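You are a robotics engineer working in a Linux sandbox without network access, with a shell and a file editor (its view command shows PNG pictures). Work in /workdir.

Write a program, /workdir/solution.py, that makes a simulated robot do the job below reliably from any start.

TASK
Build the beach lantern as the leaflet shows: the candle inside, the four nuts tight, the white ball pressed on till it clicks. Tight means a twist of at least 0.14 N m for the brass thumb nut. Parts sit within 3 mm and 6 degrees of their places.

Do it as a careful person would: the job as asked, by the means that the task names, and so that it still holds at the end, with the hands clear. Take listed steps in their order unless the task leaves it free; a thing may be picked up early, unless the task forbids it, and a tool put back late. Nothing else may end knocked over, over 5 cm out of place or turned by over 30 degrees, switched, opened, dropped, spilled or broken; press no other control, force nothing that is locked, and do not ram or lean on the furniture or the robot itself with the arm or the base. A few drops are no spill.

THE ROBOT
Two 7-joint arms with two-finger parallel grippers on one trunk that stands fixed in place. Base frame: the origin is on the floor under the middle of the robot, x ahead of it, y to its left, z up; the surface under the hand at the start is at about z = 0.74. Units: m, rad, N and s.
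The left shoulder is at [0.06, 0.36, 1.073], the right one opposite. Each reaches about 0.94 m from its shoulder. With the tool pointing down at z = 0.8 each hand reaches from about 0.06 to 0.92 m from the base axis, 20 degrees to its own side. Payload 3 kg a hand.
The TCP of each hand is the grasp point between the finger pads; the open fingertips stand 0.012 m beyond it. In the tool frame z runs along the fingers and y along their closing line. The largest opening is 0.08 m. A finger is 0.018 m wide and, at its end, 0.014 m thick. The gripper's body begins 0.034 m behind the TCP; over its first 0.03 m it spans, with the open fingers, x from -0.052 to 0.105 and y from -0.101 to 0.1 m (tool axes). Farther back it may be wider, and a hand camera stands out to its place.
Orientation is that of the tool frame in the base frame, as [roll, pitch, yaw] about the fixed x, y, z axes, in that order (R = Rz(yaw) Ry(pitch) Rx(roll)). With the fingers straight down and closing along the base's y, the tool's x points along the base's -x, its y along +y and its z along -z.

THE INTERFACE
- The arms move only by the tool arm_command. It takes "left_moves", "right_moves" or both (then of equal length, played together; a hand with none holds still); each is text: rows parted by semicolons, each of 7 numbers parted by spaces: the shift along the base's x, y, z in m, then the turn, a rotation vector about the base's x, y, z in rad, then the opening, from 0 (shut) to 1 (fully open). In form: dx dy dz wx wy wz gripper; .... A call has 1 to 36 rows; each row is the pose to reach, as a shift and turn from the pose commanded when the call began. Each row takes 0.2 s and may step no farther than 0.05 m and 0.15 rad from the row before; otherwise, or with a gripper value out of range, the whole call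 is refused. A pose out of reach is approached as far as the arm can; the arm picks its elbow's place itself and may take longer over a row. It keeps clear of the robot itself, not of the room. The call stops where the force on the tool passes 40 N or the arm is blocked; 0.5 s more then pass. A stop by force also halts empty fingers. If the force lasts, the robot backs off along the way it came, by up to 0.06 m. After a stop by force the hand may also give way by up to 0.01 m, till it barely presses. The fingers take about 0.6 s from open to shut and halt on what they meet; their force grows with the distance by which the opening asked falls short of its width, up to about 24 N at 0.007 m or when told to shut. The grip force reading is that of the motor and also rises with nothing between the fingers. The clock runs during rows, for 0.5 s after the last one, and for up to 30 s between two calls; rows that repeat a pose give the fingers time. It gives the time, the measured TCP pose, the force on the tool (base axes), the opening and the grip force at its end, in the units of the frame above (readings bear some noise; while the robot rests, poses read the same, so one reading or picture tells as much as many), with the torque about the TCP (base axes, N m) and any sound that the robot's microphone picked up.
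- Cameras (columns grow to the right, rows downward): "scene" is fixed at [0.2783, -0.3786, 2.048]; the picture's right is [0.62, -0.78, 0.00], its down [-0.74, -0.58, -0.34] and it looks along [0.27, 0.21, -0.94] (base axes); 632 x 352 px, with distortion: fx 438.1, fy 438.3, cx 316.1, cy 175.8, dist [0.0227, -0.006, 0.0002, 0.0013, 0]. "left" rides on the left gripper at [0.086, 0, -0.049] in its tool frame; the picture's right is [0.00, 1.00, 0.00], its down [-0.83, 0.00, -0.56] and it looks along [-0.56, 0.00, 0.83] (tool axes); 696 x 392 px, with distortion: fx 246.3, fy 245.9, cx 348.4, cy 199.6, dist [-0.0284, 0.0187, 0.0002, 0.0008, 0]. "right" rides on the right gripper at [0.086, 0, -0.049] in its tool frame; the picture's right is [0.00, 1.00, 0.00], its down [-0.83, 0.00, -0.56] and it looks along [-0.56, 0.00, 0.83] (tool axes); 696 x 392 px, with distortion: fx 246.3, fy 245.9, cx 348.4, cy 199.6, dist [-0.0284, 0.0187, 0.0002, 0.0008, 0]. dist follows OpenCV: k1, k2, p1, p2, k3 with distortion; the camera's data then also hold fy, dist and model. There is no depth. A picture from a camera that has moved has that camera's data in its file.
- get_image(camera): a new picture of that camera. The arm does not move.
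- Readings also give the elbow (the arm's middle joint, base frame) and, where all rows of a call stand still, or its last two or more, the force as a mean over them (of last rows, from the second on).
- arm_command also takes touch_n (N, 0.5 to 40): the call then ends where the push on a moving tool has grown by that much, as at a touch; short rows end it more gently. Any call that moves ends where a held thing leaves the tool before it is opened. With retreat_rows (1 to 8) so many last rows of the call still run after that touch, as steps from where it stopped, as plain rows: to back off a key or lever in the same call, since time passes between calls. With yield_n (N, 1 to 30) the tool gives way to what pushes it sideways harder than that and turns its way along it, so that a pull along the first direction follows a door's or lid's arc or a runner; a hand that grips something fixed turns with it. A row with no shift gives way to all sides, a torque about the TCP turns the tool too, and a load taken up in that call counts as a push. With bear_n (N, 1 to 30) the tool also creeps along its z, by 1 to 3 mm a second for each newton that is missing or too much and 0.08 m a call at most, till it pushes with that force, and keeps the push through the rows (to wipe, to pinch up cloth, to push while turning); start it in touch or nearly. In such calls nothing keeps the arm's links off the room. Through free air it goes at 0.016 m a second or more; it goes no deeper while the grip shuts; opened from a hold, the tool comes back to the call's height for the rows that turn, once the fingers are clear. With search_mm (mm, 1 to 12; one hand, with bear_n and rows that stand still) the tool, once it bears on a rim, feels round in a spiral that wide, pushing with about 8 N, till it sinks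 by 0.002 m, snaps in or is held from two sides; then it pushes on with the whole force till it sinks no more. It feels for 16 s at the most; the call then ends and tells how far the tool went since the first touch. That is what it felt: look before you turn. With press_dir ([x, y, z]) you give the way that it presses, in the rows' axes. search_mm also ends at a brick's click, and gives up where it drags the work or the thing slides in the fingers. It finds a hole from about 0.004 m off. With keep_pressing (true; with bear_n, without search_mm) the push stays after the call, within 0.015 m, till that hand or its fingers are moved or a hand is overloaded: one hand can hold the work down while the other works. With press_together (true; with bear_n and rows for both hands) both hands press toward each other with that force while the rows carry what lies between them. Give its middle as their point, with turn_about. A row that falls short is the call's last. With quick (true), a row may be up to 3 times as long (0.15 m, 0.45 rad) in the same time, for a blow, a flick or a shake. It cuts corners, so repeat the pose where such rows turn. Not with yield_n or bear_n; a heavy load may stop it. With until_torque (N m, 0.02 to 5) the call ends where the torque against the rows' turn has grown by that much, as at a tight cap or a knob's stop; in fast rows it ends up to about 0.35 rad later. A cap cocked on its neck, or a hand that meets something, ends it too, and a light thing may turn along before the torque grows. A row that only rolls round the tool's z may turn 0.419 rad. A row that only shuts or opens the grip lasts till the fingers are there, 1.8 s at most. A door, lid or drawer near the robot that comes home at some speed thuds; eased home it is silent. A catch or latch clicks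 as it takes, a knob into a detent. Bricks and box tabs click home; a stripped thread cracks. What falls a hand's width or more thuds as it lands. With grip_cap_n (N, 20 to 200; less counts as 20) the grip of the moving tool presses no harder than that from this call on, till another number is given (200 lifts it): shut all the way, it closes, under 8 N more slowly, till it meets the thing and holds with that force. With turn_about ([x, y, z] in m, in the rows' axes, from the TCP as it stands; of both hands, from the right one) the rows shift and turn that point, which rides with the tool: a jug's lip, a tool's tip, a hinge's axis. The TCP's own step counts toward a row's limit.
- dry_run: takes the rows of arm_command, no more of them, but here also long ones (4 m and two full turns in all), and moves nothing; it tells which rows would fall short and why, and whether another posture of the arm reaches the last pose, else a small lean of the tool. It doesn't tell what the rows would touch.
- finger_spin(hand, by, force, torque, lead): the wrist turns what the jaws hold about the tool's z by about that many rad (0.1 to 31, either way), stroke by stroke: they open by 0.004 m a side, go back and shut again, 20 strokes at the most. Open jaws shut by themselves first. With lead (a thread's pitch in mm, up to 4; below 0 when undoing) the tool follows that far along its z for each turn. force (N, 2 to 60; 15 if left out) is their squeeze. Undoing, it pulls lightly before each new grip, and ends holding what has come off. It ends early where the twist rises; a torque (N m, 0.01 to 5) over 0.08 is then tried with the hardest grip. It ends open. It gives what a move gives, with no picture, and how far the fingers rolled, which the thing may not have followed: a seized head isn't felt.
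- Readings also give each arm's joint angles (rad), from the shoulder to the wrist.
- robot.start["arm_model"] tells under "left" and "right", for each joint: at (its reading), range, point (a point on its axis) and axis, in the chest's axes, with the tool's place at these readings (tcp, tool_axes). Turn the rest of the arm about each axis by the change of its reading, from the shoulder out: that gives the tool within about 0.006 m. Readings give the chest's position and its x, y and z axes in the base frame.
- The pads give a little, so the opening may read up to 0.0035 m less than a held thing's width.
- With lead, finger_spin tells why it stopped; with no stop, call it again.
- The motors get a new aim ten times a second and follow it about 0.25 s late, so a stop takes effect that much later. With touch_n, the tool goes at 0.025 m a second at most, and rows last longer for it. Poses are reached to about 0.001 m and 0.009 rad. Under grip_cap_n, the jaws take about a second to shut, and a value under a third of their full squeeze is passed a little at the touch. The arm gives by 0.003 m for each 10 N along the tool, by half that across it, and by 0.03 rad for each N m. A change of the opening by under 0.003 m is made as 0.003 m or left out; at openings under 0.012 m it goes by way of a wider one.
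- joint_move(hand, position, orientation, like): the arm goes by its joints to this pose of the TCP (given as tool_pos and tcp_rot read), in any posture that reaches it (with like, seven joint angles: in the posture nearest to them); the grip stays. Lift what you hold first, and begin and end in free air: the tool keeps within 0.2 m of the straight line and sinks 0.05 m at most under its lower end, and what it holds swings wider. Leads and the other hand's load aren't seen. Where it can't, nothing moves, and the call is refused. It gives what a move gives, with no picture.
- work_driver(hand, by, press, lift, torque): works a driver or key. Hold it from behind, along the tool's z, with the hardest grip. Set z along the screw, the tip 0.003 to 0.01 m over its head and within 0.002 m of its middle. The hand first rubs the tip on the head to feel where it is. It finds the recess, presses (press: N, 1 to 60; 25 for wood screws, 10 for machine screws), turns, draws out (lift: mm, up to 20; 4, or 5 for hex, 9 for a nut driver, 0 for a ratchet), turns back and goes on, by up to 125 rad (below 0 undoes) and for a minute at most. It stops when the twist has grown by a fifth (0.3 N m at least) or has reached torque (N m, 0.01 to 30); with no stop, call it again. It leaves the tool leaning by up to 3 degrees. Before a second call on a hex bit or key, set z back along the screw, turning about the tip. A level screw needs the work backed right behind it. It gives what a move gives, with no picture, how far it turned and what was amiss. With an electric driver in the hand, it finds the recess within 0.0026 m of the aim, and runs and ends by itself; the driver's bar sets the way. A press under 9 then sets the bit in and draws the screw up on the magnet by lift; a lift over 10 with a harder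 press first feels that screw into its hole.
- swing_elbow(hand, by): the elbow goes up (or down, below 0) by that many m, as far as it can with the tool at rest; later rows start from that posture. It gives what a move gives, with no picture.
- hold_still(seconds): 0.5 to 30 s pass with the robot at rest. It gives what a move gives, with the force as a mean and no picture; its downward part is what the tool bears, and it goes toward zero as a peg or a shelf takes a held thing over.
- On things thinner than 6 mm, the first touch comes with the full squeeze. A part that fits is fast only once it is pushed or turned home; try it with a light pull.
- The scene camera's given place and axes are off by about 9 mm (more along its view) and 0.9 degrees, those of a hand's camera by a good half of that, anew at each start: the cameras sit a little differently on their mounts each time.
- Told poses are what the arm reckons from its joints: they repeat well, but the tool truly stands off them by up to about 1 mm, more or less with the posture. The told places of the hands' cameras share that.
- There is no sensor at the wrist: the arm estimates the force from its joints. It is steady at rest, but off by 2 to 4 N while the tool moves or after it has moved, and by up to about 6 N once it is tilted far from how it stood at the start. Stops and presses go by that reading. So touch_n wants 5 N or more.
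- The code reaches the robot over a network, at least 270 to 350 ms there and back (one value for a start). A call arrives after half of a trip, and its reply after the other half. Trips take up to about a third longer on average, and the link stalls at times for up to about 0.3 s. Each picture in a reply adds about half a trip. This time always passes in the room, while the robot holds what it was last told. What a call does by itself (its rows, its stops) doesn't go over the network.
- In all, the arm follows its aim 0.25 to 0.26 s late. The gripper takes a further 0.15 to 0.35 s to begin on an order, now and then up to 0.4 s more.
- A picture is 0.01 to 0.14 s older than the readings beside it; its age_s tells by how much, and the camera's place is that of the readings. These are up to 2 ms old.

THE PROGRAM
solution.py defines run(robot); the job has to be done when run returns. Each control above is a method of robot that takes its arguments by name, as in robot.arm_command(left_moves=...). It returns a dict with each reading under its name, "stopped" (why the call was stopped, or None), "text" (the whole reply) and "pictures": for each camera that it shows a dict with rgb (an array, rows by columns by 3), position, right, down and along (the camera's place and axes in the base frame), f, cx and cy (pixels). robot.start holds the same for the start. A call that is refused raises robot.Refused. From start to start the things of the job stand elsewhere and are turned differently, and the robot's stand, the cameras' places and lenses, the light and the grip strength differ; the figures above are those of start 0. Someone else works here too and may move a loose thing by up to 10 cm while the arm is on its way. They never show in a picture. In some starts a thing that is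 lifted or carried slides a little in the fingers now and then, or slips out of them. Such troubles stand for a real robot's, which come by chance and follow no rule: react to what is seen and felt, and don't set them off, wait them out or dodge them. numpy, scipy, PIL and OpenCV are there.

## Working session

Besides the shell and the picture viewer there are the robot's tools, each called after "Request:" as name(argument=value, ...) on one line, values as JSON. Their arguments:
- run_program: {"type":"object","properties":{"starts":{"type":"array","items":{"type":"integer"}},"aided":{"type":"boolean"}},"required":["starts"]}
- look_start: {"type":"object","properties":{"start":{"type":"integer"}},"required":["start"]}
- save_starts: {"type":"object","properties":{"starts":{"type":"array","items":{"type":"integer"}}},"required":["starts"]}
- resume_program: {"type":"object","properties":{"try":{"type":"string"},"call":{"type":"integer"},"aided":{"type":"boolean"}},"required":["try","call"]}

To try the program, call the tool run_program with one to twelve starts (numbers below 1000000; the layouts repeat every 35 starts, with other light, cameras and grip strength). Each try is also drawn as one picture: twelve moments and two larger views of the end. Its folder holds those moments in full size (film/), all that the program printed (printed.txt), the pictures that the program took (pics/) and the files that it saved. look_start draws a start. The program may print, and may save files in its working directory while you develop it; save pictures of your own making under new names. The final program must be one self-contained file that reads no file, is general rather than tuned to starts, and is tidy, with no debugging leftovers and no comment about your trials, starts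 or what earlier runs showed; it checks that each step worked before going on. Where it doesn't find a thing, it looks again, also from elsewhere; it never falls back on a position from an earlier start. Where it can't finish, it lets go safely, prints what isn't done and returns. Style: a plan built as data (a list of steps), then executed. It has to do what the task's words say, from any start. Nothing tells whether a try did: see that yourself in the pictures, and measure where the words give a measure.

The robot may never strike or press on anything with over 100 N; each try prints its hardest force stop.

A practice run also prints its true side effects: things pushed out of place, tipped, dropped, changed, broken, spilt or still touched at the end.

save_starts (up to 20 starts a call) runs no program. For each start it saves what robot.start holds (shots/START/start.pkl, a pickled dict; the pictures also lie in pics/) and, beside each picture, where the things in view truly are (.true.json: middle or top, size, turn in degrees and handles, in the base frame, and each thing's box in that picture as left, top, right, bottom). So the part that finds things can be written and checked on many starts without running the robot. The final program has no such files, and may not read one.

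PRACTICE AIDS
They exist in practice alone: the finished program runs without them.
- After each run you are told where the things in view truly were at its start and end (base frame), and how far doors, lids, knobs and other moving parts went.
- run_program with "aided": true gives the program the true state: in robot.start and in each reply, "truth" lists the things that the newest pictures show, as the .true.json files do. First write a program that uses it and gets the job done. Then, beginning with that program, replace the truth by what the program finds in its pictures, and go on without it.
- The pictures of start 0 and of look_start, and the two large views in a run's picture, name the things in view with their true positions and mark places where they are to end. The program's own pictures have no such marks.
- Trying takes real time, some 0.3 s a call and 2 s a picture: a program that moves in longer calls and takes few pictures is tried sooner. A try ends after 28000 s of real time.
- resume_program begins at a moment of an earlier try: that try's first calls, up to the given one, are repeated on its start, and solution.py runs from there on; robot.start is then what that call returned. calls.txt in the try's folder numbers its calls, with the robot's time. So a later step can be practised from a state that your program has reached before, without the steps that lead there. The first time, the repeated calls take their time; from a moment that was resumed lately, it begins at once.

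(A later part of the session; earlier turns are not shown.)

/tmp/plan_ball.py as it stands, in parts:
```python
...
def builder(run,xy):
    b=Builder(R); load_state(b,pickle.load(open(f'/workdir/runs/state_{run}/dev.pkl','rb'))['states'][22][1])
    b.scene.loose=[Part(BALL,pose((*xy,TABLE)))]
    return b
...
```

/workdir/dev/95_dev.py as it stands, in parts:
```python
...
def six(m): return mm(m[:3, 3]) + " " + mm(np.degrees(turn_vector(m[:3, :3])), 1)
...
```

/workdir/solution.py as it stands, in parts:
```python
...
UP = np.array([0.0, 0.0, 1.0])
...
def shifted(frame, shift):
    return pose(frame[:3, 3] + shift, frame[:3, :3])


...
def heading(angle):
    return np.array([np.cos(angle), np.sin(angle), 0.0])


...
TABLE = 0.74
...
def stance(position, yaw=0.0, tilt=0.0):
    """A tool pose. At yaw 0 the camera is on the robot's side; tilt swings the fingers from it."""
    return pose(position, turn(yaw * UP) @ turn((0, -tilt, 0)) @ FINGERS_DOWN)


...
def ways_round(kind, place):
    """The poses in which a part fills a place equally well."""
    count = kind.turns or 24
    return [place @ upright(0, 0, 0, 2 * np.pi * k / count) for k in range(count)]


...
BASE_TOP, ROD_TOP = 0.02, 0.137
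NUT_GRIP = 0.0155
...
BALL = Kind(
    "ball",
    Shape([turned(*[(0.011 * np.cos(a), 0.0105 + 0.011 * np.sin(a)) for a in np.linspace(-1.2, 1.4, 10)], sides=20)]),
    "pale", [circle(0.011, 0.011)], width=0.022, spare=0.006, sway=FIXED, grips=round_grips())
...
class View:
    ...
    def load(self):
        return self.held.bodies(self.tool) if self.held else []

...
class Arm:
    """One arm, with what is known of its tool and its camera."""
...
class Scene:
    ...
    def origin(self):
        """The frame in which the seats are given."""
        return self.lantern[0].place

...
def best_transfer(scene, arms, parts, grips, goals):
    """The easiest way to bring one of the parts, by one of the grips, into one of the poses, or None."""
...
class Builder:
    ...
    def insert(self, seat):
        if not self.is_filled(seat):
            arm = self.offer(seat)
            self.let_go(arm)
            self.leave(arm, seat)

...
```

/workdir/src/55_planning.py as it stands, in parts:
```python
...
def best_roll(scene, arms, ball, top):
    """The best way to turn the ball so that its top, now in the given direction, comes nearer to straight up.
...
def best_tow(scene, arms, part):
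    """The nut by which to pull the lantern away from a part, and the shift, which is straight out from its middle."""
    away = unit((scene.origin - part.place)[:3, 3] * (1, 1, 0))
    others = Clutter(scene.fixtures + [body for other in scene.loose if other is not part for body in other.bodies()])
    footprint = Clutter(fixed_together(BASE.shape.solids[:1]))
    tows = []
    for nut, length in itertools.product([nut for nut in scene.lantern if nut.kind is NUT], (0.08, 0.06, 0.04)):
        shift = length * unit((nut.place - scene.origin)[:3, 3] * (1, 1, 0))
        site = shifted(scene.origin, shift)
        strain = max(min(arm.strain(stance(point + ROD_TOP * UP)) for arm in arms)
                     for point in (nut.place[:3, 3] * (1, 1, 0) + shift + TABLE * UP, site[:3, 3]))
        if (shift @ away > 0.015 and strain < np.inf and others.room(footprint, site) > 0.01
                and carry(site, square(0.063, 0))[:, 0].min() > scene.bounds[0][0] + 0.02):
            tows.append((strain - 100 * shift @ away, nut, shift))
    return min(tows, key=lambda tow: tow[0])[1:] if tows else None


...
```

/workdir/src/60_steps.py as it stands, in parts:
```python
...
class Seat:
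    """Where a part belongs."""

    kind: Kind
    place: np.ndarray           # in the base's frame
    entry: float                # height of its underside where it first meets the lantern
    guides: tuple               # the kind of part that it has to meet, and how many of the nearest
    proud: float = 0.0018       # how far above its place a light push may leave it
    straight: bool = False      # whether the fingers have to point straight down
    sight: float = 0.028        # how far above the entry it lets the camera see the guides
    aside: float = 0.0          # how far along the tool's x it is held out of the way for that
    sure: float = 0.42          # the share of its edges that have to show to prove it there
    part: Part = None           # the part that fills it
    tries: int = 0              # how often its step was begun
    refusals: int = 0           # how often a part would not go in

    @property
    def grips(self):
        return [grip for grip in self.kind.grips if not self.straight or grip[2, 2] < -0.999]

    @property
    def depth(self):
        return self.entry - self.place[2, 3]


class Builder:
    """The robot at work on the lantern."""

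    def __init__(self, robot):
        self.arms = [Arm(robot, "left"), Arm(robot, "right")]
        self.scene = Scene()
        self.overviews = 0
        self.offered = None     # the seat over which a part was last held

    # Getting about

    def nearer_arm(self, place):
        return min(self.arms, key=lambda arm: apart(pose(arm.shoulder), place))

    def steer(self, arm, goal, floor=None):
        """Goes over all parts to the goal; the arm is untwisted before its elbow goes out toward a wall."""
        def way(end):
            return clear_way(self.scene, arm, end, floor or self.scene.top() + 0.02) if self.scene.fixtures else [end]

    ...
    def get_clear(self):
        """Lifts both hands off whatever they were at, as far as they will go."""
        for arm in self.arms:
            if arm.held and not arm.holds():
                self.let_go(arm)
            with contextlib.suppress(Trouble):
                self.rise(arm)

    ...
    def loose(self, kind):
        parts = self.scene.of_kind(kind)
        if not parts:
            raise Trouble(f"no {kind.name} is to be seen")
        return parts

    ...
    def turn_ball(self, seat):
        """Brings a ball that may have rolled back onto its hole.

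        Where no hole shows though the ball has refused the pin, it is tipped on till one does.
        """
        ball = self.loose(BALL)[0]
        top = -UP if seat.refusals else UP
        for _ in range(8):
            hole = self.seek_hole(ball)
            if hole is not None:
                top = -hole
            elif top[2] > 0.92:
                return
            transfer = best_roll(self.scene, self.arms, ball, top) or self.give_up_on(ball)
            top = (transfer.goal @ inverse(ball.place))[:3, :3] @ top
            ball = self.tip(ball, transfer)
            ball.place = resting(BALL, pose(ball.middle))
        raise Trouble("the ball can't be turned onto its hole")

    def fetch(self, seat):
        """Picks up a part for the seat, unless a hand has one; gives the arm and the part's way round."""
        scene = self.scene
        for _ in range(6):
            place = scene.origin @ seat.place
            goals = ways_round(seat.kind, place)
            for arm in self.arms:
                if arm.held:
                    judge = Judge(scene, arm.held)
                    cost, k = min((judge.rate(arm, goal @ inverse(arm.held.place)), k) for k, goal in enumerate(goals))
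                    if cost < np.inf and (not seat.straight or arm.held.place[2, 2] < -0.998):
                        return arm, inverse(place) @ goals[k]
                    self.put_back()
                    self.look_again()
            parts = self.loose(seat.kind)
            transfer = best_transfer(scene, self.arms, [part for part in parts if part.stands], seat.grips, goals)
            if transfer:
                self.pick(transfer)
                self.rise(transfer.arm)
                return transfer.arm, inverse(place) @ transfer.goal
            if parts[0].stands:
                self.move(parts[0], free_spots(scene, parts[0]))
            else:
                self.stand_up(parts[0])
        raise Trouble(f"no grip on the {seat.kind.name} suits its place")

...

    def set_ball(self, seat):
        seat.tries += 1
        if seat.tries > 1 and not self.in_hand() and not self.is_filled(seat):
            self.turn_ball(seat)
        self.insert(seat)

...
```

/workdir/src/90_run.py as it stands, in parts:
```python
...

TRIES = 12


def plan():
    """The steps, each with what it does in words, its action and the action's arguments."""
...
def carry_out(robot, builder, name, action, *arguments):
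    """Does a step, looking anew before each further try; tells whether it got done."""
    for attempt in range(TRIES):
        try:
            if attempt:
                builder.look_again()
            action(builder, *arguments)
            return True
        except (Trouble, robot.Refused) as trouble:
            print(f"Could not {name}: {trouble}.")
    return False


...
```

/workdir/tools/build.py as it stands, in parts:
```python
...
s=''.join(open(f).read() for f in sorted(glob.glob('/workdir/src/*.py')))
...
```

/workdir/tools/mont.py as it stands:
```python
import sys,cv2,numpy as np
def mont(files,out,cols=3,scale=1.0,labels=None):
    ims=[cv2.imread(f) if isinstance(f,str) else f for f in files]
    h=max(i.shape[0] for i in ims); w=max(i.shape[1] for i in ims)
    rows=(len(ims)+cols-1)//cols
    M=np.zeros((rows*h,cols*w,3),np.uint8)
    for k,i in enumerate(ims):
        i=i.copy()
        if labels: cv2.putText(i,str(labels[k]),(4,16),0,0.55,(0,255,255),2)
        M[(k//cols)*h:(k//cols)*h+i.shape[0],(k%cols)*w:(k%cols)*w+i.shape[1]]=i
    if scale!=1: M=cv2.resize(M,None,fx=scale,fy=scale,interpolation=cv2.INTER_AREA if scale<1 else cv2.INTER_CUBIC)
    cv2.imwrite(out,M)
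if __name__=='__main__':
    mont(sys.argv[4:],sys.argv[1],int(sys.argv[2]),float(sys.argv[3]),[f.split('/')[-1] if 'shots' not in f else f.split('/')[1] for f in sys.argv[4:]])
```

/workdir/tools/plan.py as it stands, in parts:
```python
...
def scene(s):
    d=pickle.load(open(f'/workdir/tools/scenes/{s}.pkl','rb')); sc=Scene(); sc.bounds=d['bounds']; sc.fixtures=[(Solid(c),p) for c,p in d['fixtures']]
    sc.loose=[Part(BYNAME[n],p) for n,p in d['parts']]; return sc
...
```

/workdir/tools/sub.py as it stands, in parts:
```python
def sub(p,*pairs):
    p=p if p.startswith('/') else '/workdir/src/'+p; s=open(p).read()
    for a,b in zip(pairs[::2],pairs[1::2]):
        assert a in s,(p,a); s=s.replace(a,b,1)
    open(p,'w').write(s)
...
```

```bash
cd /workdir; for s in 215 241 226 222; do echo "== $s"; cat runs/033_start$s/printed.txt; done; cat > /tmp/edit4.py <<'EOF'
exec(open('/workdir/tools/sub.py').read())
sub('90_run.py','''TRIES = 12
''','''TRIES = 12
PATIENCE = 1000                 # seconds after which no further try at a step is begun
''','''    for attempt in range(TRIES):
''','''    deadline = builder.clock + PATIENCE
    for attempt in itertools.takewhile(lambda _: builder.clock < deadline, range(TRIES)):
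''')
sub('60_steps.py','''    # Getting about
''','''    @property
    def clock(self):
        return max(arm.reply["t"] for arm in self.arms)

    # Getting about
''','''        for _ in range(8):
            hole =''','''        for _ in range(6):
            hole =''','''    def set_ball(self, seat):
''','''    def set_ball(self, seat):
        """Sets the ball on the pin; after any trouble it may have rolled, so it is looked over first."""
''')
EOF
python3 /tmp/edit4.py; python3 tools/build.py final; python3 -c "
import pickle,ast
print(pickle.load(open('shots/0/start.pkl','rb'))['t'])
exec(open('solution.py').read()); print(len(plan()))"; python3 -m pyflakes solution.py 2>&1 | head; cat > /tmp/towtest.py <<'EOF'
exec(open('/tmp/plan_ball.py').read().split("if __name__=='__main__':\n    b=")[0])
b=builder('033_start227',(0.462,-0.025)); sc=b.scene
def play(s,poses,**o):
    s.tool=s.reading=poses[-1]; s.gap=s.opening; print('  ',s.name,len(poses),six(s.tool),s.opening,o); return False
Arm.play=play; Arm.untwist=lambda *a:0; Arm.look=lambda s:None
Builder.sight_seat=lambda self,v,seat:self.scene.origin@seat.place
seat=plan()[-3][2]; seat.tries=1
try: b.set_ball(seat)
except Trouble as e: print('trouble',e)
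print(six(sc.origin)); b.get_clear()
t=best_transfer(sc,b.arms,sc.loose,seat.grips,ways_round(BALL,sc.origin@seat.place)); print('direct',t and (t.arm.name,t.cost))
t=best_roll(sc,b.arms,sc.loose[0],heading(1.)); print('roll',t and (t.arm.name,t.cost))
EOF
timeout 200 python3 /tmp/towtest.py; cat /tmp/pb.out
```

```text
== 215
Could not screw nut 4 on: the hand met something on its way to the nut.
Could not screw nut 4 on: the nut is upside down.
Could not screw nut 4 on: the nut is not where it was.
Could not screw nut 4 on: the nut slides past its thread, so it is upside down.
Could not screw nut 4 on: the nut won't go in.
The lantern is built.
== 241
Could not bring the base within reach: the right hand was stopped on its way.
Could not screw nut 4 on: the nut is upside down.
Could not screw nut 4 on: the lantern is not to be seen.
The lantern is built.
== 226
Could not stand the candle in the cup: the candle is not where it was.
Could not slide post 2 over its rod: the left hand was stopped on its way.
Could not lay the top frame on: the right hand was stopped on its way.
Could not screw nut 2 on: the lantern is not to be seen.
The lantern is built.
== 222
Could not set the cup into the base: the right hand was stopped on its way.
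Could not slide pane 4 into its grooves: the left hand was stopped on its way.
The lantern is built.
0.0
25
python3.13: No module named pyflakes
   left 10 550,340,1050 0,180,0 0.08 {}
   left 10 380,380,1050 0,180,0 0.08 {}
   right 20 417.9,99.2,925.5 142.8,-109.6,0 0.04 {}
   right 6 417.9,99.2,905.5 142.8,-109.6,0 0.04 {'touch_n': 6}
   right 7 417.9,99.2,885.5 142.8,-109.6,0 0.03 {'touch_n': 6}
   right 1 417.9,99.2,885.5 142.8,-109.6,0 0 {}
   right 2 417.9,99.2,888.5 142.8,-109.6,0 0 {'touch_n': 15}
   right 21 366.4,160.4,888.5 142.8,-109.6,0 0 {'touch_n': 15}
   right 2 366.4,160.4,885.5 142.8,-109.6,0 0 {'touch_n': 15}
   right 1 366.4,160.4,885.5 142.8,-109.6,0 0.03 {}
trouble the ball can't be reached
409.2,109.5,740 0,0,85
   right 7 366.4,160.4,954 142.8,-109.6,0 0.03 {}
direct ('right', np.float64(0.22168217652369138))
roll ('right', np.float64(20.98028094334827))
lantern 460.6,48.3,740 0,0,85 ['top frame', 'nut', 'nut', 'nut', 'nut', 'hood'] ((np.float64(0.25000000000000006), np.float64(1.035915467713431)), (np.float64(-0.5899999999999999), np.float64(0.398000000000001)))
tow ('417.9,99.2,870 0,0,85', array([-0.051,  0.061,  0.   ]))
views 0
views [('right', '462,-25,775.8 109.6,-142.8,0'), ('left', '462,-25,778.4 -154.9,64.1,33')]
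[-0.24  -0.094  0.966]
   right 1.57>0.26 at 610.4,-133.8 tilts 0.77 0.54 z 0.0107 (6s)
[-0.223 -0.129  0.966]
   right 1.57>0.26 at 551.1,-195.2 tilts 0.54 0.77 z 0.0107 (6s)
[-0.059 -0.016  0.998]
   right 1.37>0.06 at 550,-192.7 tilts 0.54 0.77 z 0.0107 (6s)
[-0.222 -0.128  0.966]
   right 3.14>1.83 at 551.1,-195.2 tilts 0.54 0.77 z 0.0107 (5s)
   right 1.83>1.05 at 553.5,-193.8 tilts 0.02 0.77 z 0.0107 (5s)
   right 1.05>0.26 at 553.5,-193.8 tilts 0.02 0.77 z 0.0107 (5s)
```

```bash
cd /workdir; cat > /tmp/edit5.py <<'EOF'
exec(open('/workdir/tools/sub.py').read())
sub('90_run.py','PATIENCE = 1000','PATIENCE = 1100')
sub('55_planning.py','''        strain = max(min(arm.strain(stance(point + ROD_TOP * UP)) for arm in arms)
                     for point in (nut.place[:3, 3] * (1, 1, 0) + shift + TABLE * UP, site[:3, 3]))
''','''        take = stance(nut.place[:3, 3] + NUT_GRIP * UP)
        strain = max((arm.strain(shifted(take, shift)) for arm in arms if arm.strain(take) < np.inf), default=np.inf)
''')
EOF
python3 /tmp/edit5.py; timeout 100 python3 /tmp/towtest.py | tail -9; python3 tools/build.py final; cp solution.py /tmp/final_035.py; rm -rf /tmp/src_035; cp -r src /tmp/src_035; grep -c "" solution.py; grep -nE "DEV|pickle|open\(" solution.py
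```

```text
   right 2 417.9,99.2,888.5 142.8,-109.6,0 0 {'touch_n': 15}
   right 16 379.3,145.1,888.5 142.8,-109.6,0 0 {'touch_n': 15}
   right 2 379.3,145.1,885.5 142.8,-109.6,0 0 {'touch_n': 15}
   right 1 379.3,145.1,885.5 142.8,-109.6,0 0.03 {}
trouble the ball can't be reached
422,94.2,740 0,0,85
   right 7 379.3,145.1,954 142.8,-109.6,0 0.03 {}
direct ('right', np.float64(0.5011736942972557))
roll ('right', np.float64(21.898445723839348))
2168
```

Request:
run_program(starts=[227,229,230,231,232,233,234,235,236,237,238,239])

```text
start 227: the program ran to its end; ended at 3052 s after 1045 calls; force stops 0; side effects: none; picture: runs/035_start227/film.png
truly, at the start (base frame, m): lantern base middle [0.611, -0.112, 0.809], turned -96.0 degrees; grooved post middle [0.613, 0.038, 0.802], turned -90.0 degrees; sea-glass pane middle [0.728, 0.066, 0.795], turned 6.0 degrees; grooved post middle [0.613, 0.088, 0.802], turned -90.0 degrees; sea-glass pane middle [0.722, 0.115, 0.795], turned 6.0 degrees; grooved post middle [0.613, 0.138, 0.802], turned -90.0 degrees; sea-glass pane middle [0.717, 0.165, 0.795], turned 6.0 degrees; grooved post middle [0.613, 0.188, 0.802], turned -90.0 degrees; sea-glass pane middle [0.712, 0.215, 0.795], turned 6.0 degrees; brass candle cup middle [0.467, -0.101, 0.749], turned -41.0 degrees; cream votive candle middle [0.512, -0.333, 0.769], turned 165.0 degrees; top frame middle [0.746, -0.282, 0.745], turned -87.0 degrees; copper hood middle [0.72, -0.509, 0.768], turned -63.0 degrees; brass thumb nut middle [0.812, -0.159, 0.746], turned 140.0 degrees; brass thumb nut middle [0.72, -0.139, 0.746], turned -55.0 degrees; brass thumb nut middle [0.588, -0.235, 0.746], turned 141.0 degrees
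truly, at the end (base frame, m): lantern base middle [0.459, 0.05, 0.809], turned -98.0 degrees; grooved post middle [0.406, 0.011, 0.808], turned -8.0 degrees; sea-glass pane middle [0.452, 0.003, 0.809], turned -9.0 degrees; grooved post middle [0.499, -0.003, 0.808], turned 82.0 degrees; grooved post middle [0.419, 0.103, 0.808], turned -98.0 degrees; sea-glass pane middle [0.413, 0.057, 0.809], turned -98.0 degrees; top frame middle [0.46, 0.05, 0.865], turned -8.0 degrees; copper hood middle [0.461, 0.051, 0.891], turned 37.0 degrees; brass thumb nut middle [0.406, 0.01, 0.876], turned 163.0 degrees; brass thumb nut middle [0.499, -0.003, 0.876], turned -45.0 degrees; brass thumb nut middle [0.419, 0.103, 0.876], turned 164.0 degrees; brass thumb nut middle [0.512, 0.09, 0.876], turned 94.0 degrees; white ball middle [0.461, 0.051, 0.919], turned 167.0 degrees
Could not set the cup into the base: the right hand fell short.
Could not slide pane 1 into its grooves: the left hand was stopped on its way.
Could not set the ball on the hood's pin: the right hand was stopped on its way.
Could not set the ball on the hood's pin: the left hand was stopped on its way.
Could not set the ball on the hood's pin: the ball is not where it was.
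Could not set the ball on the hood's pin: the ball is not where it was.
Could not set the ball on the hood's pin: the ball is not where it was.
Could not set the ball on the hood's pin: the ball is not where it was.
The lantern is built.

start 229: the program ran to its end; ended at 1930 s after 609 calls; force stops 0; side effects: none; picture: runs/035_start229/film.png
truly, at the start (base frame, m): lantern base middle [0.69, -0.046, 0.809], turned -97.0 degrees; grooved post middle [0.554, 0.028, 0.802], turned -91.0 degrees; sea-glass pane middle [0.799, 0.094, 0.795], turned 2.0 degrees; grooved post middle [0.555, 0.078, 0.802], turned -91.0 degrees; sea-glass pane middle [0.797, 0.144, 0.795], turned 2.0 degrees; grooved post middle [0.556, 0.128, 0.802], turned -91.0 degrees; sea-glass pane middle [0.795, 0.194, 0.795], turned 2.0 degrees; grooved post middle [0.557, 0.178, 0.802], turned -91.0 degrees; sea-glass pane middle [0.793, 0.244, 0.795], turned 2.0 degrees; brass candle cup middle [0.548, -0.12, 0.749], turned 98.0 degrees; cream votive candle middle [0.549, -0.326, 0.769], turned -71.0 degrees; top frame middle [0.788, -0.238, 0.745], turned -90.0 degrees; copper hood middle [0.79, -0.412, 0.768], turned -124.0 degrees; brass thumb nut middle [0.697, 0.195, 0.746], turned -11.0 degrees; brass thumb nut middle [0.786, -0.227, 0.746], turned 162.0 degrees; brass thumb nut middle [0.525, -0.034, 0.746], turned 162.0 degrees
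truly, at the end (base frame, m): lantern base middle [0.438, -0.02, 0.809], turned -57.0 degrees; grooved post middle [0.424, -0.086, 0.808], turned 33.0 degrees; grooved post middle [0.503, -0.035, 0.808], turned 122.0 degrees; sea-glass pane middle [0.463, -0.061, 0.809], turned -147.0 degrees; grooved post middle [0.373, -0.006, 0.808], turned -59.0 degrees; sea-glass pane middle [0.399, -0.047, 0.809], turned -58.0 degrees; grooved post middle [0.452, 0.044, 0.808], turned -146.0 degrees; top frame middle [0.438, -0.02, 0.865], turned -58.0 degrees; copper hood middle [0.439, -0.02, 0.891], turned -77.0 degrees; brass thumb nut middle [0.452, 0.044, 0.876], turned -49.0 degrees; brass thumb nut middle [0.503, -0.035, 0.876], turned 173.0 degrees; brass thumb nut middle [0.373, -0.006, 0.876], turned 144.0 degrees; brass thumb nut middle [0.424, -0.085, 0.876], turned 177.0 degrees; white ball middle [0.439, -0.02, 0.919], turned 3.0 degrees; peg strip middle [0.556, 0.103, 0.755], turned -91.0 degrees
The lantern is built.

start 230: the program ran to its end; ended at 1806 s after 585 calls; force stops 0; side effects: none; picture: runs/035_start230/film.png
truly, at the start (base frame, m): lantern base middle [0.529, -0.101, 0.809], turned -177.0 degrees; grooved post middle [0.499, 0.041, 0.802], turned -114.0 degrees; sea-glass pane middle [0.766, 0.037, 0.795], turned 9.0 degrees; grooved post middle [0.519, 0.086, 0.802], turned -114.0 degrees; sea-glass pane middle [0.759, 0.086, 0.795], turned 9.0 degrees; grooved post middle [0.54, 0.132, 0.802], turned -114.0 degrees; sea-glass pane middle [0.751, 0.135, 0.795], turned 9.0 degrees; grooved post middle [0.56, 0.178, 0.802], turned -114.0 degrees; sea-glass pane middle [0.744, 0.185, 0.795], turned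 9.0 degrees; brass candle cup middle [0.563, -0.387, 0.749], turned 28.0 degrees; cream votive candle middle [0.594, -0.278, 0.769], turned 97.0 degrees; top frame middle [0.717, -0.285, 0.745], turned -81.0 degrees; copper hood middle [0.743, -0.495, 0.768], turned -12.0 degrees; brass thumb nut middle [0.703, -0.039, 0.746], turned -166.0 degrees; brass thumb nut middle [0.59, -0.215, 0.746], turned -160.0 degrees; brass thumb nut middle [0.756, -0.423, 0.746], turned -174.0 degrees
truly, at the end (base frame, m): lantern base middle [0.437, -0.084, 0.809], turned 152.0 degrees; grooved post middle [0.373, -0.102, 0.808], turned -29.0 degrees; sea-glass pane middle [0.415, -0.125, 0.809], turned -29.0 degrees; grooved post middle [0.456, -0.148, 0.808], turned 61.0 degrees; top frame middle [0.438, -0.084, 0.865], turned -28.0 degrees; copper hood middle [0.438, -0.083, 0.891], turned 65.0 degrees; brass thumb nut middle [0.501, -0.065, 0.876], turned -170.0 degrees; brass thumb nut middle [0.456, -0.147, 0.876], turned -129.0 degrees; brass thumb nut middle [0.418, -0.02, 0.876], turned -134.0 degrees; brass thumb nut middle [0.373, -0.103, 0.876], turned 6.0 degrees; white ball middle [0.438, -0.083, 0.919], turned -78.0 degrees; peg strip middle [0.529, 0.109, 0.755], turned -114.0 degrees
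The lantern is built.

start 231: the program ran to its end; ended at 1912 s after 633 calls; force stops 0; side effects: none; picture: runs/035_start231/film.png
truly, at the start (base frame, m): lantern base middle [0.605, -0.064, 0.809], turned 19.0 degrees; grooved post middle [0.59, 0.123, 0.802], turned -100.0 degrees; sea-glass pane middle [0.745, 0.098, 0.795], turned -9.0 degrees; grooved post middle [0.598, 0.172, 0.802], turned -100.0 degrees; sea-glass pane middle [0.753, 0.148, 0.795], turned -9.0 degrees; grooved post middle [0.607, 0.221, 0.802], turned -100.0 degrees; sea-glass pane middle [0.761, 0.197, 0.795], turned -9.0 degrees; grooved post middle [0.616, 0.271, 0.802], turned -100.0 degrees; sea-glass pane middle [0.768, 0.247, 0.795], turned -9.0 degrees; brass candle cup middle [0.692, -0.231, 0.749], turned -168.0 degrees; cream votive candle middle [0.444, -0.251, 0.769], turned 136.0 degrees; top frame middle [0.901, -0.404, 0.745], turned 155.0 degrees; copper hood middle [0.561, -0.399, 0.768], turned -107.0 degrees; brass thumb nut middle [0.867, 0.274, 0.746], turned -7.0 degrees; brass thumb nut middle [0.759, -0.308, 0.746], turned 147.0 degrees; brass thumb nut middle [0.774, -0.202, 0.746], turned 157.0 degrees
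truly, at the end (base frame, m): lantern base middle [0.518, -0.038, 0.809], turned -15.0 degrees; grooved post middle [0.576, -0.005, 0.808], turned 166.0 degrees; grooved post middle [0.485, 0.021, 0.808], turned -105.0 degrees; sea-glass pane middle [0.53, 0.008, 0.809], turned -16.0 degrees; grooved post middle [0.461, -0.071, 0.808], turned -15.0 degrees; sea-glass pane middle [0.506, -0.083, 0.809], turned -15.0 degrees; grooved post middle [0.551, -0.095, 0.808], turned 75.0 degrees; sea-glass pane middle [0.473, -0.025, 0.809], turned -105.0 degrees; top frame middle [0.519, -0.037, 0.865], turned -105.0 degrees; copper hood middle [0.52, -0.037, 0.891], turned -62.0 degrees; brass thumb nut middle [0.551, -0.095, 0.876], turned 178.0 degrees; brass thumb nut middle [0.576, -0.005, 0.876], turned 170.0 degrees; brass thumb nut middle [0.461, -0.071, 0.876], turned 167.0 degrees; brass thumb nut middle [0.485, 0.02, 0.876], turned -37.0 degrees; white ball middle [0.52, -0.037, 0.919], turned 96.0 degrees; peg strip middle [0.603, 0.197, 0.755], turned -100.0 degrees
Could not lay the top frame on: the top frame is not where it was.
The lantern is built.

start 232: the program ran to its end; ended at 2768 s after 866 calls; force stops 0; side effects: none; picture: runs/035_start232/film.png
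truly, at the start (base frame, m): lantern base middle [0.698, -0.071, 0.809], turned 10.0 degrees; grooved post middle [0.671, 0.072, 0.802], turned -87.0 degrees; sea-glass pane middle [0.774, 0.144, 0.795], turned 2.0 degrees; grooved post middle [0.669, 0.121, 0.802], turned -87.0 degrees; sea-glass pane middle [0.772, 0.194, 0.795], turned 2.0 degrees; grooved post middle [0.667, 0.171, 0.802], turned -87.0 degrees; sea-glass pane middle [0.771, 0.244, 0.795], turned 2.0 degrees; grooved post middle [0.665, 0.221, 0.802], turned -87.0 degrees; sea-glass pane middle [0.769, 0.294, 0.795], turned 2.0 degrees; brass candle cup middle [0.578, 0.124, 0.749], turned 23.0 degrees; cream votive candle middle [0.607, -0.278, 0.769], turned 8.0 degrees; top frame middle [0.778, -0.225, 0.745], turned -178.0 degrees; copper hood middle [0.77, -0.46, 0.768], turned 45.0 degrees; brass thumb nut middle [0.483, -0.129, 0.746], turned -74.0 degrees; brass thumb nut middle [0.882, 0.238, 0.746], turned -79.0 degrees; brass thumb nut middle [0.546, -0.069, 0.746], turned -144.0 degrees
truly, at the end (base frame, m): lantern base middle [0.464, 0.03, 0.809], turned 36.0 degrees; grooved post middle [0.398, 0.041, 0.808], turned -56.0 degrees; sea-glass pane middle [0.502, 0.058, 0.809], turned -53.0 degrees; grooved post middle [0.453, -0.035, 0.808], turned 33.0 degrees; sea-glass pane middle [0.491, -0.008, 0.809], turned -144.0 degrees; grooved post middle [0.53, 0.02, 0.808], turned 126.0 degrees; sea-glass pane middle [0.426, 0.002, 0.809], turned -54.0 degrees; grooved post middle [0.474, 0.095, 0.808], turned -144.0 degrees; sea-glass pane middle [0.437, 0.068, 0.809], turned -144.0 degrees; cream votive candle middle [0.461, 0.029, 0.788], turned 44.0 degrees; top frame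 middle [0.463, 0.03, 0.865], turned -144.0 degrees; copper hood middle [0.679, -0.084, 0.763], turned -140.0 degrees; brass thumb nut middle [0.453, -0.035, 0.876], turned -79.0 degrees; brass thumb nut middle [0.53, 0.02, 0.876], turned 52.0 degrees; brass thumb nut middle [0.398, 0.041, 0.876], turned -131.0 degrees; brass thumb nut middle [0.474, 0.096, 0.876], turned -97.0 degrees
Could not set the hood into the frame: the right hand was stopped on its way.
Could not set the hood into the frame: the hood is not where it was.
Could not set the hood into the frame: the hood is not where it was.
Could not set the hood into the frame: the hood is not where it was.
Could not set the hood into the frame: the hand met something on its way to the hood.
Could not set the hood into the frame: the hood is not where it was.
Could not set the hood into the frame: the hood is not where it was.
Could not set the hood into the frame: the fingers missed the hood.
Could not set the hood into the frame: the hood is not where it was.
Could not set the hood into the frame: the fingers missed the hood.
Not done: set the hood into the frame; set the ball on the hood's pin; press the ball till it clicks.

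start 233: the program ran to its end; ended at 2097 s after 689 calls; force stops 0; side effects: none; picture: runs/035_start233/film.png
truly, at the start (base frame, m): lantern base middle [0.626, -0.112, 0.809], turned 144.0 degrees; grooved post middle [0.624, 0.028, 0.802], turned -90.0 degrees; sea-glass pane middle [0.742, 0.092, 0.795], turned 5.0 degrees; grooved post middle [0.623, 0.078, 0.802], turned -90.0 degrees; sea-glass pane middle [0.737, 0.142, 0.795], turned 5.0 degrees; grooved post middle [0.623, 0.128, 0.802], turned -90.0 degrees; sea-glass pane middle [0.733, 0.191, 0.795], turned 5.0 degrees; grooved post middle [0.623, 0.178, 0.802], turned -90.0 degrees; sea-glass pane middle [0.728, 0.241, 0.795], turned 5.0 degrees; brass candle cup middle [0.605, -0.273, 0.749], turned -89.0 degrees; cream votive candle middle [0.46, -0.195, 0.769], turned 84.0 degrees; top frame middle [0.726, -0.312, 0.745], turned -95.0 degrees; copper hood middle [0.729, -0.453, 0.768], turned -132.0 degrees; brass thumb nut middle [0.473, 0.104, 0.746], turned 139.0 degrees; brass thumb nut middle [0.78, -0.243, 0.75], turned 22.0 degrees; brass thumb nut middle [0.474, -0.417, 0.746], turned -70.0 degrees
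truly, at the end (base frame, m): lantern base middle [0.466, -0.024, 0.809], turned 170.0 degrees; grooved post middle [0.52, 0.014, 0.808], turned 170.0 degrees; grooved post middle [0.428, 0.03, 0.808], turned -101.0 degrees; sea-glass pane middle [0.459, -0.071, 0.809], turned -10.0 degrees; grooved post middle [0.412, -0.062, 0.808], turned -11.0 degrees; grooved post middle [0.504, -0.079, 0.808], turned 81.0 degrees; sea-glass pane middle [0.42, -0.016, 0.809], turned -99.0 degrees; top frame middle [0.467, -0.024, 0.865], turned -100.0 degrees; copper hood middle [0.466, -0.023, 0.891], turned -83.0 degrees; brass thumb nut middle [0.412, -0.062, 0.876], turned 103.0 degrees; brass thumb nut middle [0.52, 0.014, 0.876], turned 59.0 degrees; brass thumb nut middle [0.504, -0.078, 0.876], turned -47.0 degrees; brass thumb nut middle [0.428, 0.03, 0.876], turned 138.0 degrees; white ball middle [0.466, -0.023, 0.919], turned 54.0 degrees
Could not set the ball on the hood's pin: the right hand was stopped on its way.
The lantern is built.

start 234: the program ran to its end; ended at 1746 s after 558 calls; force stops 0; side effects: none; picture: runs/035_start234/film.png
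truly, at the start (base frame, m): lantern base middle [0.66, -0.137, 0.809], turned -93.0 degrees; grooved post middle [0.528, -0.026, 0.802], turned -77.0 degrees; sea-glass pane middle [0.723, -0.002, 0.795], turned 0.0 degrees; grooved post middle [0.517, 0.023, 0.802], turned -77.0 degrees; sea-glass pane middle [0.723, 0.048, 0.795], turned 0.0 degrees; grooved post middle [0.506, 0.072, 0.802], turned -77.0 degrees; sea-glass pane middle [0.723, 0.098, 0.795], turned 0.0 degrees; grooved post middle [0.494, 0.12, 0.802], turned -77.0 degrees; sea-glass pane middle [0.723, 0.148, 0.795], turned 0.0 degrees; brass candle cup middle [0.483, -0.192, 0.749], turned 134.0 degrees; cream votive candle middle [0.516, -0.368, 0.769], turned -107.0 degrees; top frame middle [0.746, -0.321, 0.745], turned -86.0 degrees; copper hood middle [0.705, -0.495, 0.768], turned -113.0 degrees; brass thumb nut middle [0.685, 0.22, 0.746], turned -171.0 degrees; brass thumb nut middle [0.808, -0.17, 0.746], turned -125.0 degrees; brass thumb nut middle [0.531, -0.305, 0.746], turned -53.0 degrees
truly, at the end (base frame, m): lantern base middle [0.441, -0.071, 0.809], turned -82.0 degrees; grooved post middle [0.48, -0.017, 0.808], turned -173.0 degrees; grooved post middle [0.494, -0.111, 0.808], turned 98.0 degrees; grooved post middle [0.401, -0.123, 0.808], turned 6.0 degrees; sea-glass pane middle [0.447, -0.117, 0.809], turned 8.0 degrees; grooved post middle [0.388, -0.03, 0.808], turned -80.0 degrees; sea-glass pane middle [0.395, -0.076, 0.809], turned -82.0 degrees; top frame middle [0.44, -0.071, 0.865], turned -82.0 degrees; copper hood middle [0.441, -0.07, 0.891], turned -61.0 degrees; brass thumb nut middle [0.494, -0.111, 0.876], turned 142.0 degrees; brass thumb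 nut middle [0.481, -0.018, 0.876], turned -109.0 degrees; brass thumb nut middle [0.401, -0.124, 0.876], turned -38.0 degrees; brass thumb nut middle [0.388, -0.031, 0.876], turned -105.0 degrees; white ball middle [0.441, -0.07, 0.919], turned -33.0 degrees
The lantern is built.

start 235: the program ran to its end; ended at 3544 s after 1144 calls; force stops 0; side effects: none; picture: runs/035_start235/film.png
truly, at the start (base frame, m): lantern base middle [0.638, -0.059, 0.809], turned -78.0 degrees; grooved post middle [0.631, 0.074, 0.802], turned -89.0 degrees; sea-glass pane middle [0.733, 0.089, 0.795], turned 0.0 degrees; grooved post middle [0.63, 0.124, 0.802], turned -89.0 degrees; sea-glass pane middle [0.733, 0.139, 0.795], turned 0.0 degrees; grooved post middle [0.629, 0.174, 0.802], turned -89.0 degrees; sea-glass pane middle [0.733, 0.189, 0.795], turned 0.0 degrees; grooved post middle [0.628, 0.224, 0.802], turned -89.0 degrees; sea-glass pane middle [0.733, 0.239, 0.795], turned 0.0 degrees; brass candle cup middle [0.726, -0.239, 0.749], turned -63.0 degrees; cream votive candle middle [0.431, -0.051, 0.769], turned 103.0 degrees; top frame middle [0.569, -0.423, 0.745], turned 128.0 degrees; copper hood middle [0.822, -0.436, 0.768], turned -150.0 degrees; brass thumb nut middle [0.553, 0.079, 0.746], turned 169.0 degrees; brass thumb nut middle [0.815, 0.123, 0.746], turned -126.0 degrees; brass thumb nut middle [0.507, -0.209, 0.746], turned -80.0 degrees
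truly, at the end (base frame, m): lantern base middle [0.449, -0.016, 0.809], turned -52.0 degrees; grooved post middle [0.384, -0.007, 0.808], turned -53.0 degrees; sea-glass pane middle [0.488, 0.013, 0.809], turned -53.0 degrees; grooved post middle [0.441, -0.082, 0.808], turned 37.0 degrees; sea-glass pane middle [0.479, -0.053, 0.809], turned -142.0 degrees; grooved post middle [0.515, -0.024, 0.808], turned 128.0 degrees; sea-glass pane middle [0.413, -0.045, 0.809], turned -53.0 degrees; grooved post middle [0.458, 0.05, 0.808], turned -142.0 degrees; sea-glass pane middle [0.422, 0.022, 0.809], turned -143.0 degrees; brass candle cup middle [0.45, -0.016, 0.765], turned -40.0 degrees; cream votive candle middle [0.449, -0.017, 0.788], turned 97.0 degrees; top frame middle [0.45, -0.016, 0.865], turned -142.0 degrees; copper hood middle [0.922, -0.378, 0.763], turned -89.0 degrees; brass thumb nut middle [0.44, -0.082, 0.876], turned 137.0 degrees; brass thumb nut middle [0.515, -0.024, 0.876], turned 27.0 degrees; brass thumb nut middle [0.458, 0.05, 0.876], turned -61.0 degrees
Could not screw nut 3 on: the left hand was stopped on its way.
Could not screw nut 4 on: the nut is upside down.
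Could not set the hood into the frame: the right hand was stopped on its way.
Could not set the hood into the frame: the hood is not in the fingers.
Could not set the hood into the frame: the hood can't be reached.
Could not set the hood into the frame: the hood can't be reached.
Could not set the hood into the frame: the hood can't be reached.
Could not set the hood into the frame: the hood can't be reached.
Could not set the hood into the frame: the hood can't be reached.
Could not set the hood into the frame: the hood can't be reached.
Could not set the hood into the frame: the hood can't be reached.
Could not set the hood into the frame: the hood can't be reached.
Could not set the hood into the frame: the hood can't be reached.
Not done: set the hood into the frame; set the ball on the hood's pin; press the ball till it clicks.

start 236: the program ran to its end; ended at 1887 s after 644 calls; force stops 0; side effects: none; picture: runs/035_start236/film.png
truly, at the start (base frame, m): lantern base middle [0.649, -0.09, 0.809], turned 18.0 degrees; grooved post middle [0.642, 0.041, 0.802], turned -84.0 degrees; sea-glass pane middle [0.753, 0.051, 0.795], turned -4.0 degrees; grooved post middle [0.637, 0.091, 0.802], turned -84.0 degrees; sea-glass pane middle [0.756, 0.101, 0.795], turned -4.0 degrees; grooved post middle [0.632, 0.141, 0.802], turned -84.0 degrees; sea-glass pane middle [0.76, 0.151, 0.795], turned -4.0 degrees; grooved post middle [0.626, 0.19, 0.802], turned -84.0 degrees; sea-glass pane middle [0.763, 0.201, 0.795], turned -4.0 degrees; brass candle cup middle [0.605, -0.259, 0.749], turned -117.0 degrees; cream votive candle middle [0.672, -0.457, 0.769], turned 12.0 degrees; top frame middle [0.724, -0.294, 0.745], turned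 -1.0 degrees; copper hood middle [0.474, -0.27, 0.768], turned 2.0 degrees; brass thumb nut middle [0.64, 0.269, 0.746], turned 63.0 degrees; brass thumb nut middle [0.456, 0.042, 0.746], turned 12.0 degrees; brass thumb nut middle [0.53, -0.1, 0.746], turned -132.0 degrees
truly, at the end (base frame, m): lantern base middle [0.49, 0.029, 0.809], turned 8.0 degrees; grooved post middle [0.544, -0.011, 0.808], turned 99.0 degrees; grooved post middle [0.451, -0.024, 0.808], turned 8.0 degrees; sea-glass pane middle [0.498, -0.017, 0.809], turned 9.0 degrees; grooved post middle [0.436, 0.068, 0.808], turned -79.0 degrees; sea-glass pane middle [0.444, 0.022, 0.809], turned -81.0 degrees; cream votive candle middle [0.491, 0.027, 0.788], turned 51.0 degrees; top frame middle [0.49, 0.029, 0.865], turned 8.0 degrees; copper hood middle [0.489, 0.03, 0.891], turned 25.0 degrees; brass thumb nut middle [0.45, -0.025, 0.876], turned 23.0 degrees; brass thumb nut middle [0.436, 0.068, 0.876], turned -8.0 degrees; brass thumb nut middle [0.529, 0.082, 0.876], turned -131.0 degrees; brass thumb nut middle [0.543, -0.011, 0.876], turned -41.0 degrees; white ball middle [0.489, 0.03, 0.919], turned -117.0 degrees
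Could not screw nut 2 on: the fingers missed the nut.
The lantern is built.

start 237: the program ran to its end; ended at 1833 s after 583 calls; force stops 0; side effects: none; picture: runs/035_start237/film.png
truly, at the start (base frame, m): lantern base middle [0.71, -0.037, 0.809], turned -89.0 degrees; grooved post middle [0.643, 0.12, 0.802], turned -90.0 degrees; sea-glass pane middle [0.784, 0.102, 0.795], turned 3.0 degrees; grooved post middle [0.642, 0.17, 0.802], turned -90.0 degrees; sea-glass pane middle [0.781, 0.152, 0.795], turned 3.0 degrees; grooved post middle [0.642, 0.22, 0.802], turned -90.0 degrees; sea-glass pane middle [0.778, 0.202, 0.795], turned 3.0 degrees; grooved post middle [0.642, 0.27, 0.802], turned -90.0 degrees; sea-glass pane middle [0.775, 0.252, 0.795], turned 3.0 degrees; brass candle cup middle [0.499, -0.09, 0.749], turned 14.0 degrees; cream votive candle middle [0.566, -0.288, 0.769], turned -141.0 degrees; top frame middle [0.788, -0.238, 0.745], turned -90.0 degrees; copper hood middle [0.806, -0.385, 0.768], turned -162.0 degrees; brass thumb nut middle [0.542, 0.06, 0.746], turned 156.0 degrees; brass thumb nut middle [0.656, -0.211, 0.746], turned 14.0 degrees; brass thumb nut middle [0.89, 0.232, 0.746], turned -123.0 degrees
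truly, at the end (base frame, m): lantern base middle [0.505, -0.071, 0.809], turned -117.0 degrees; grooved post middle [0.485, -0.008, 0.808], turned -117.0 degrees; grooved post middle [0.441, -0.092, 0.808], turned -27.0 degrees; sea-glass pane middle [0.483, -0.113, 0.809], turned -27.0 degrees; grooved post middle [0.525, -0.135, 0.808], turned 66.0 degrees; grooved post middle [0.568, -0.05, 0.808], turned 153.0 degrees; top frame middle [0.505, -0.071, 0.865], turned -118.0 degrees; copper hood middle [0.506, -0.071, 0.891], turned -129.0 degrees; brass thumb nut middle [0.441, -0.091, 0.876], turned 110.0 degrees; brass thumb nut middle [0.484, -0.008, 0.876], turned 16.0 degrees; brass thumb nut middle [0.525, -0.135, 0.876], turned 10.0 degrees; brass thumb nut middle [0.568, -0.051, 0.876], turned 95.0 degrees; white ball middle [0.506, -0.071, 0.919], turned -83.0 degrees; peg strip middle [0.642, 0.195, 0.755], turned -90.0 degrees
The lantern is built.

start 238: the program ran to its end; ended at 1769 s after 582 calls; force stops 0; side effects: none; picture: runs/035_start238/film.png
truly, at the start (base frame, m): lantern base middle [0.698, -0.164, 0.809], turned -86.0 degrees; grooved post middle [0.628, 0.022, 0.802], turned -91.0 degrees; sea-glass pane middle [0.777, 0.044, 0.795], turned -1.0 degrees; grooved post middle [0.629, 0.072, 0.802], turned -91.0 degrees; sea-glass pane middle [0.778, 0.094, 0.795], turned -1.0 degrees; grooved post middle [0.63, 0.122, 0.802], turned -91.0 degrees; sea-glass pane middle [0.778, 0.144, 0.795], turned -1.0 degrees; grooved post middle [0.632, 0.172, 0.802], turned -91.0 degrees; sea-glass pane middle [0.779, 0.194, 0.795], turned -1.0 degrees; brass candle cup middle [0.58, -0.264, 0.749], turned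 -85.0 degrees; cream votive candle middle [0.534, -0.386, 0.769], turned -134.0 degrees; top frame middle [0.769, -0.339, 0.745], turned -91.0 degrees; copper hood middle [0.769, -0.494, 0.768], turned 147.0 degrees; brass thumb nut middle [0.527, -0.162, 0.746], turned 99.0 degrees; brass thumb nut middle [0.683, 0.041, 0.746], turned 82.0 degrees; brass thumb nut middle [0.606, -0.154, 0.746], turned -94.0 degrees
truly, at the end (base frame, m): lantern base middle [0.482, -0.022, 0.809], turned -91.0 degrees; grooved post middle [0.529, -0.069, 0.808], turned 90.0 degrees; grooved post middle [0.53, 0.025, 0.808], turned 180.0 degrees; sea-glass pane middle [0.482, -0.069, 0.809], turned 0.0 degrees; grooved post middle [0.436, 0.026, 0.808], turned -91.0 degrees; sea-glass pane middle [0.436, -0.021, 0.809], turned -91.0 degrees; grooved post middle [0.434, -0.068, 0.808], turned -1.0 degrees; top frame middle [0.482, -0.022, 0.865], turned -90.0 degrees; copper hood middle [0.483, -0.021, 0.891], turned -169.0 degrees; brass thumb nut middle [0.434, -0.068, 0.876], turned 102.0 degrees; brass thumb nut middle [0.528, -0.07, 0.876], turned 68.0 degrees; brass thumb nut middle [0.435, 0.025, 0.876], turned -80.0 degrees; brass thumb nut middle [0.529, 0.024, 0.876], turned 120.0 degrees; white ball middle [0.483, -0.021, 0.919], turned 10.0 degrees
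The lantern is built.

start 239: the program ran to its end; ended at 1446 s after 598 calls; force stops 0; side effects: none; picture: runs/035_start239/film.png
truly, at the start (base frame, m): lantern base middle [0.403, -0.319, 0.809], turned 118.0 degrees; grooved post middle [0.469, 0.012, 0.802], turned -114.0 degrees; sea-glass pane middle [0.731, 0.03, 0.795], turned -5.0 degrees; grooved post middle [0.489, 0.058, 0.802], turned -114.0 degrees; sea-glass pane middle [0.735, 0.079, 0.795], turned -5.0 degrees; grooved post middle [0.51, 0.103, 0.802], turned -114.0 degrees; sea-glass pane middle [0.739, 0.129, 0.795], turned -5.0 degrees; grooved post middle [0.53, 0.149, 0.802], turned -114.0 degrees; sea-glass pane middle [0.743, 0.179, 0.795], turned -5.0 degrees; brass candle cup middle [0.58, -0.216, 0.749], turned -104.0 degrees; cream votive candle middle [0.494, -0.107, 0.769], turned -164.0 degrees; top frame middle [0.752, -0.304, 0.745], turned -94.0 degrees; copper hood middle [0.796, -0.496, 0.768], turned 77.0 degrees; brass thumb nut middle [0.606, -0.094, 0.746], turned 120.0 degrees; brass thumb nut middle [0.709, -0.104, 0.746], turned 122.0 degrees; brass thumb nut middle [0.692, -0.199, 0.746], turned 57.0 degrees
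truly, at the end (base frame, m): lantern base middle [0.44, -0.099, 0.809], turned 178.0 degrees; grooved post middle [0.469, 0.012, 0.802], turned -114.0 degrees; sea-glass pane middle [0.731, 0.03, 0.795], turned -5.0 degrees; grooved post middle [0.489, 0.058, 0.802], turned -114.0 degrees; sea-glass pane middle [0.735, 0.079, 0.795], turned -5.0 degrees; grooved post middle [0.51, 0.103, 0.802], turned -114.0 degrees; sea-glass pane middle [0.739, 0.129, 0.795], turned -5.0 degrees; grooved post middle [0.53, 0.149, 0.802], turned -114.0 degrees; sea-glass pane middle [0.743, 0.179, 0.795], turned -5.0 degrees; brass candle cup middle [0.44, -0.099, 0.765], turned -106.0 degrees; cream votive candle middle [0.419, 0.171, 0.769], turned -144.0 degrees; top frame middle [0.752, -0.304, 0.745], turned -94.0 degrees; copper hood middle [0.796, -0.496, 0.768], turned 77.0 degrees; brass thumb nut middle [0.606, -0.094, 0.746], turned 120.0 degrees; brass thumb nut middle [0.709, -0.104, 0.746], turned 122.0 degrees; brass thumb nut middle [0.692, -0.199, 0.746], turned 57.0 degrees
Could not bring the base within reach: the candle is not where it was.
Could not stand the candle in the cup: no grip on the candle suits its place.
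Could not stand the candle in the cup: the left hand was stopped on its way.
Could not stand the candle in the cup: no grip on the candle suits its place.
Could not stand the candle in the cup: the left hand was stopped on its way.
Could not stand the candle in the cup: no grip on the candle suits its place.
Could not stand the candle in the cup: no grip on the candle suits its place.
Not done: stand the candle in the cup; slide post 1 over its rod; slide post 2 over its rod; slide post 3 over its rod; slide post 4 over its rod; slide pane 1 into its grooves; slide pane 2 into its grooves; slide pane 3 into its grooves; slide pane 4 into its grooves; lay the top frame on; screw nut 1 on; screw nut 2 on; screw nut 3 on; screw nut 4 on; tighten nut 1; tighten nut 2; tighten nut 3; tighten nut 4; set the hood into the frame; set the ball on the hood's pin; press the ball till it clicks.
```

```bash
cd /workdir; cmp solution.py /tmp/final_035.py && cmp solution.py runs/035_start230/solution.py && echo "solution.py is the tested build"; cat > /tmp/ends.py <<'EOF'
import cv2,glob,sys
sys.path.insert(0,'/workdir/tools')
from mont import mont
S=[227,229]+list(range(230,240)); ims=[]
for s in S:
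    im=cv2.imread(sorted(glob.glob(f'/workdir/runs/035_start{s}/film/*.png'))[-1]); ims.append(cv2.resize(im,(440,int(440*im.shape[0]/im.shape[1]))))
mont(ims,'/workdir/view/a.png',3,1.0,[str(s) for s in S])
EOF
timeout 40 python3 /tmp/ends.py
```

```text
solution.py is the tested build
```

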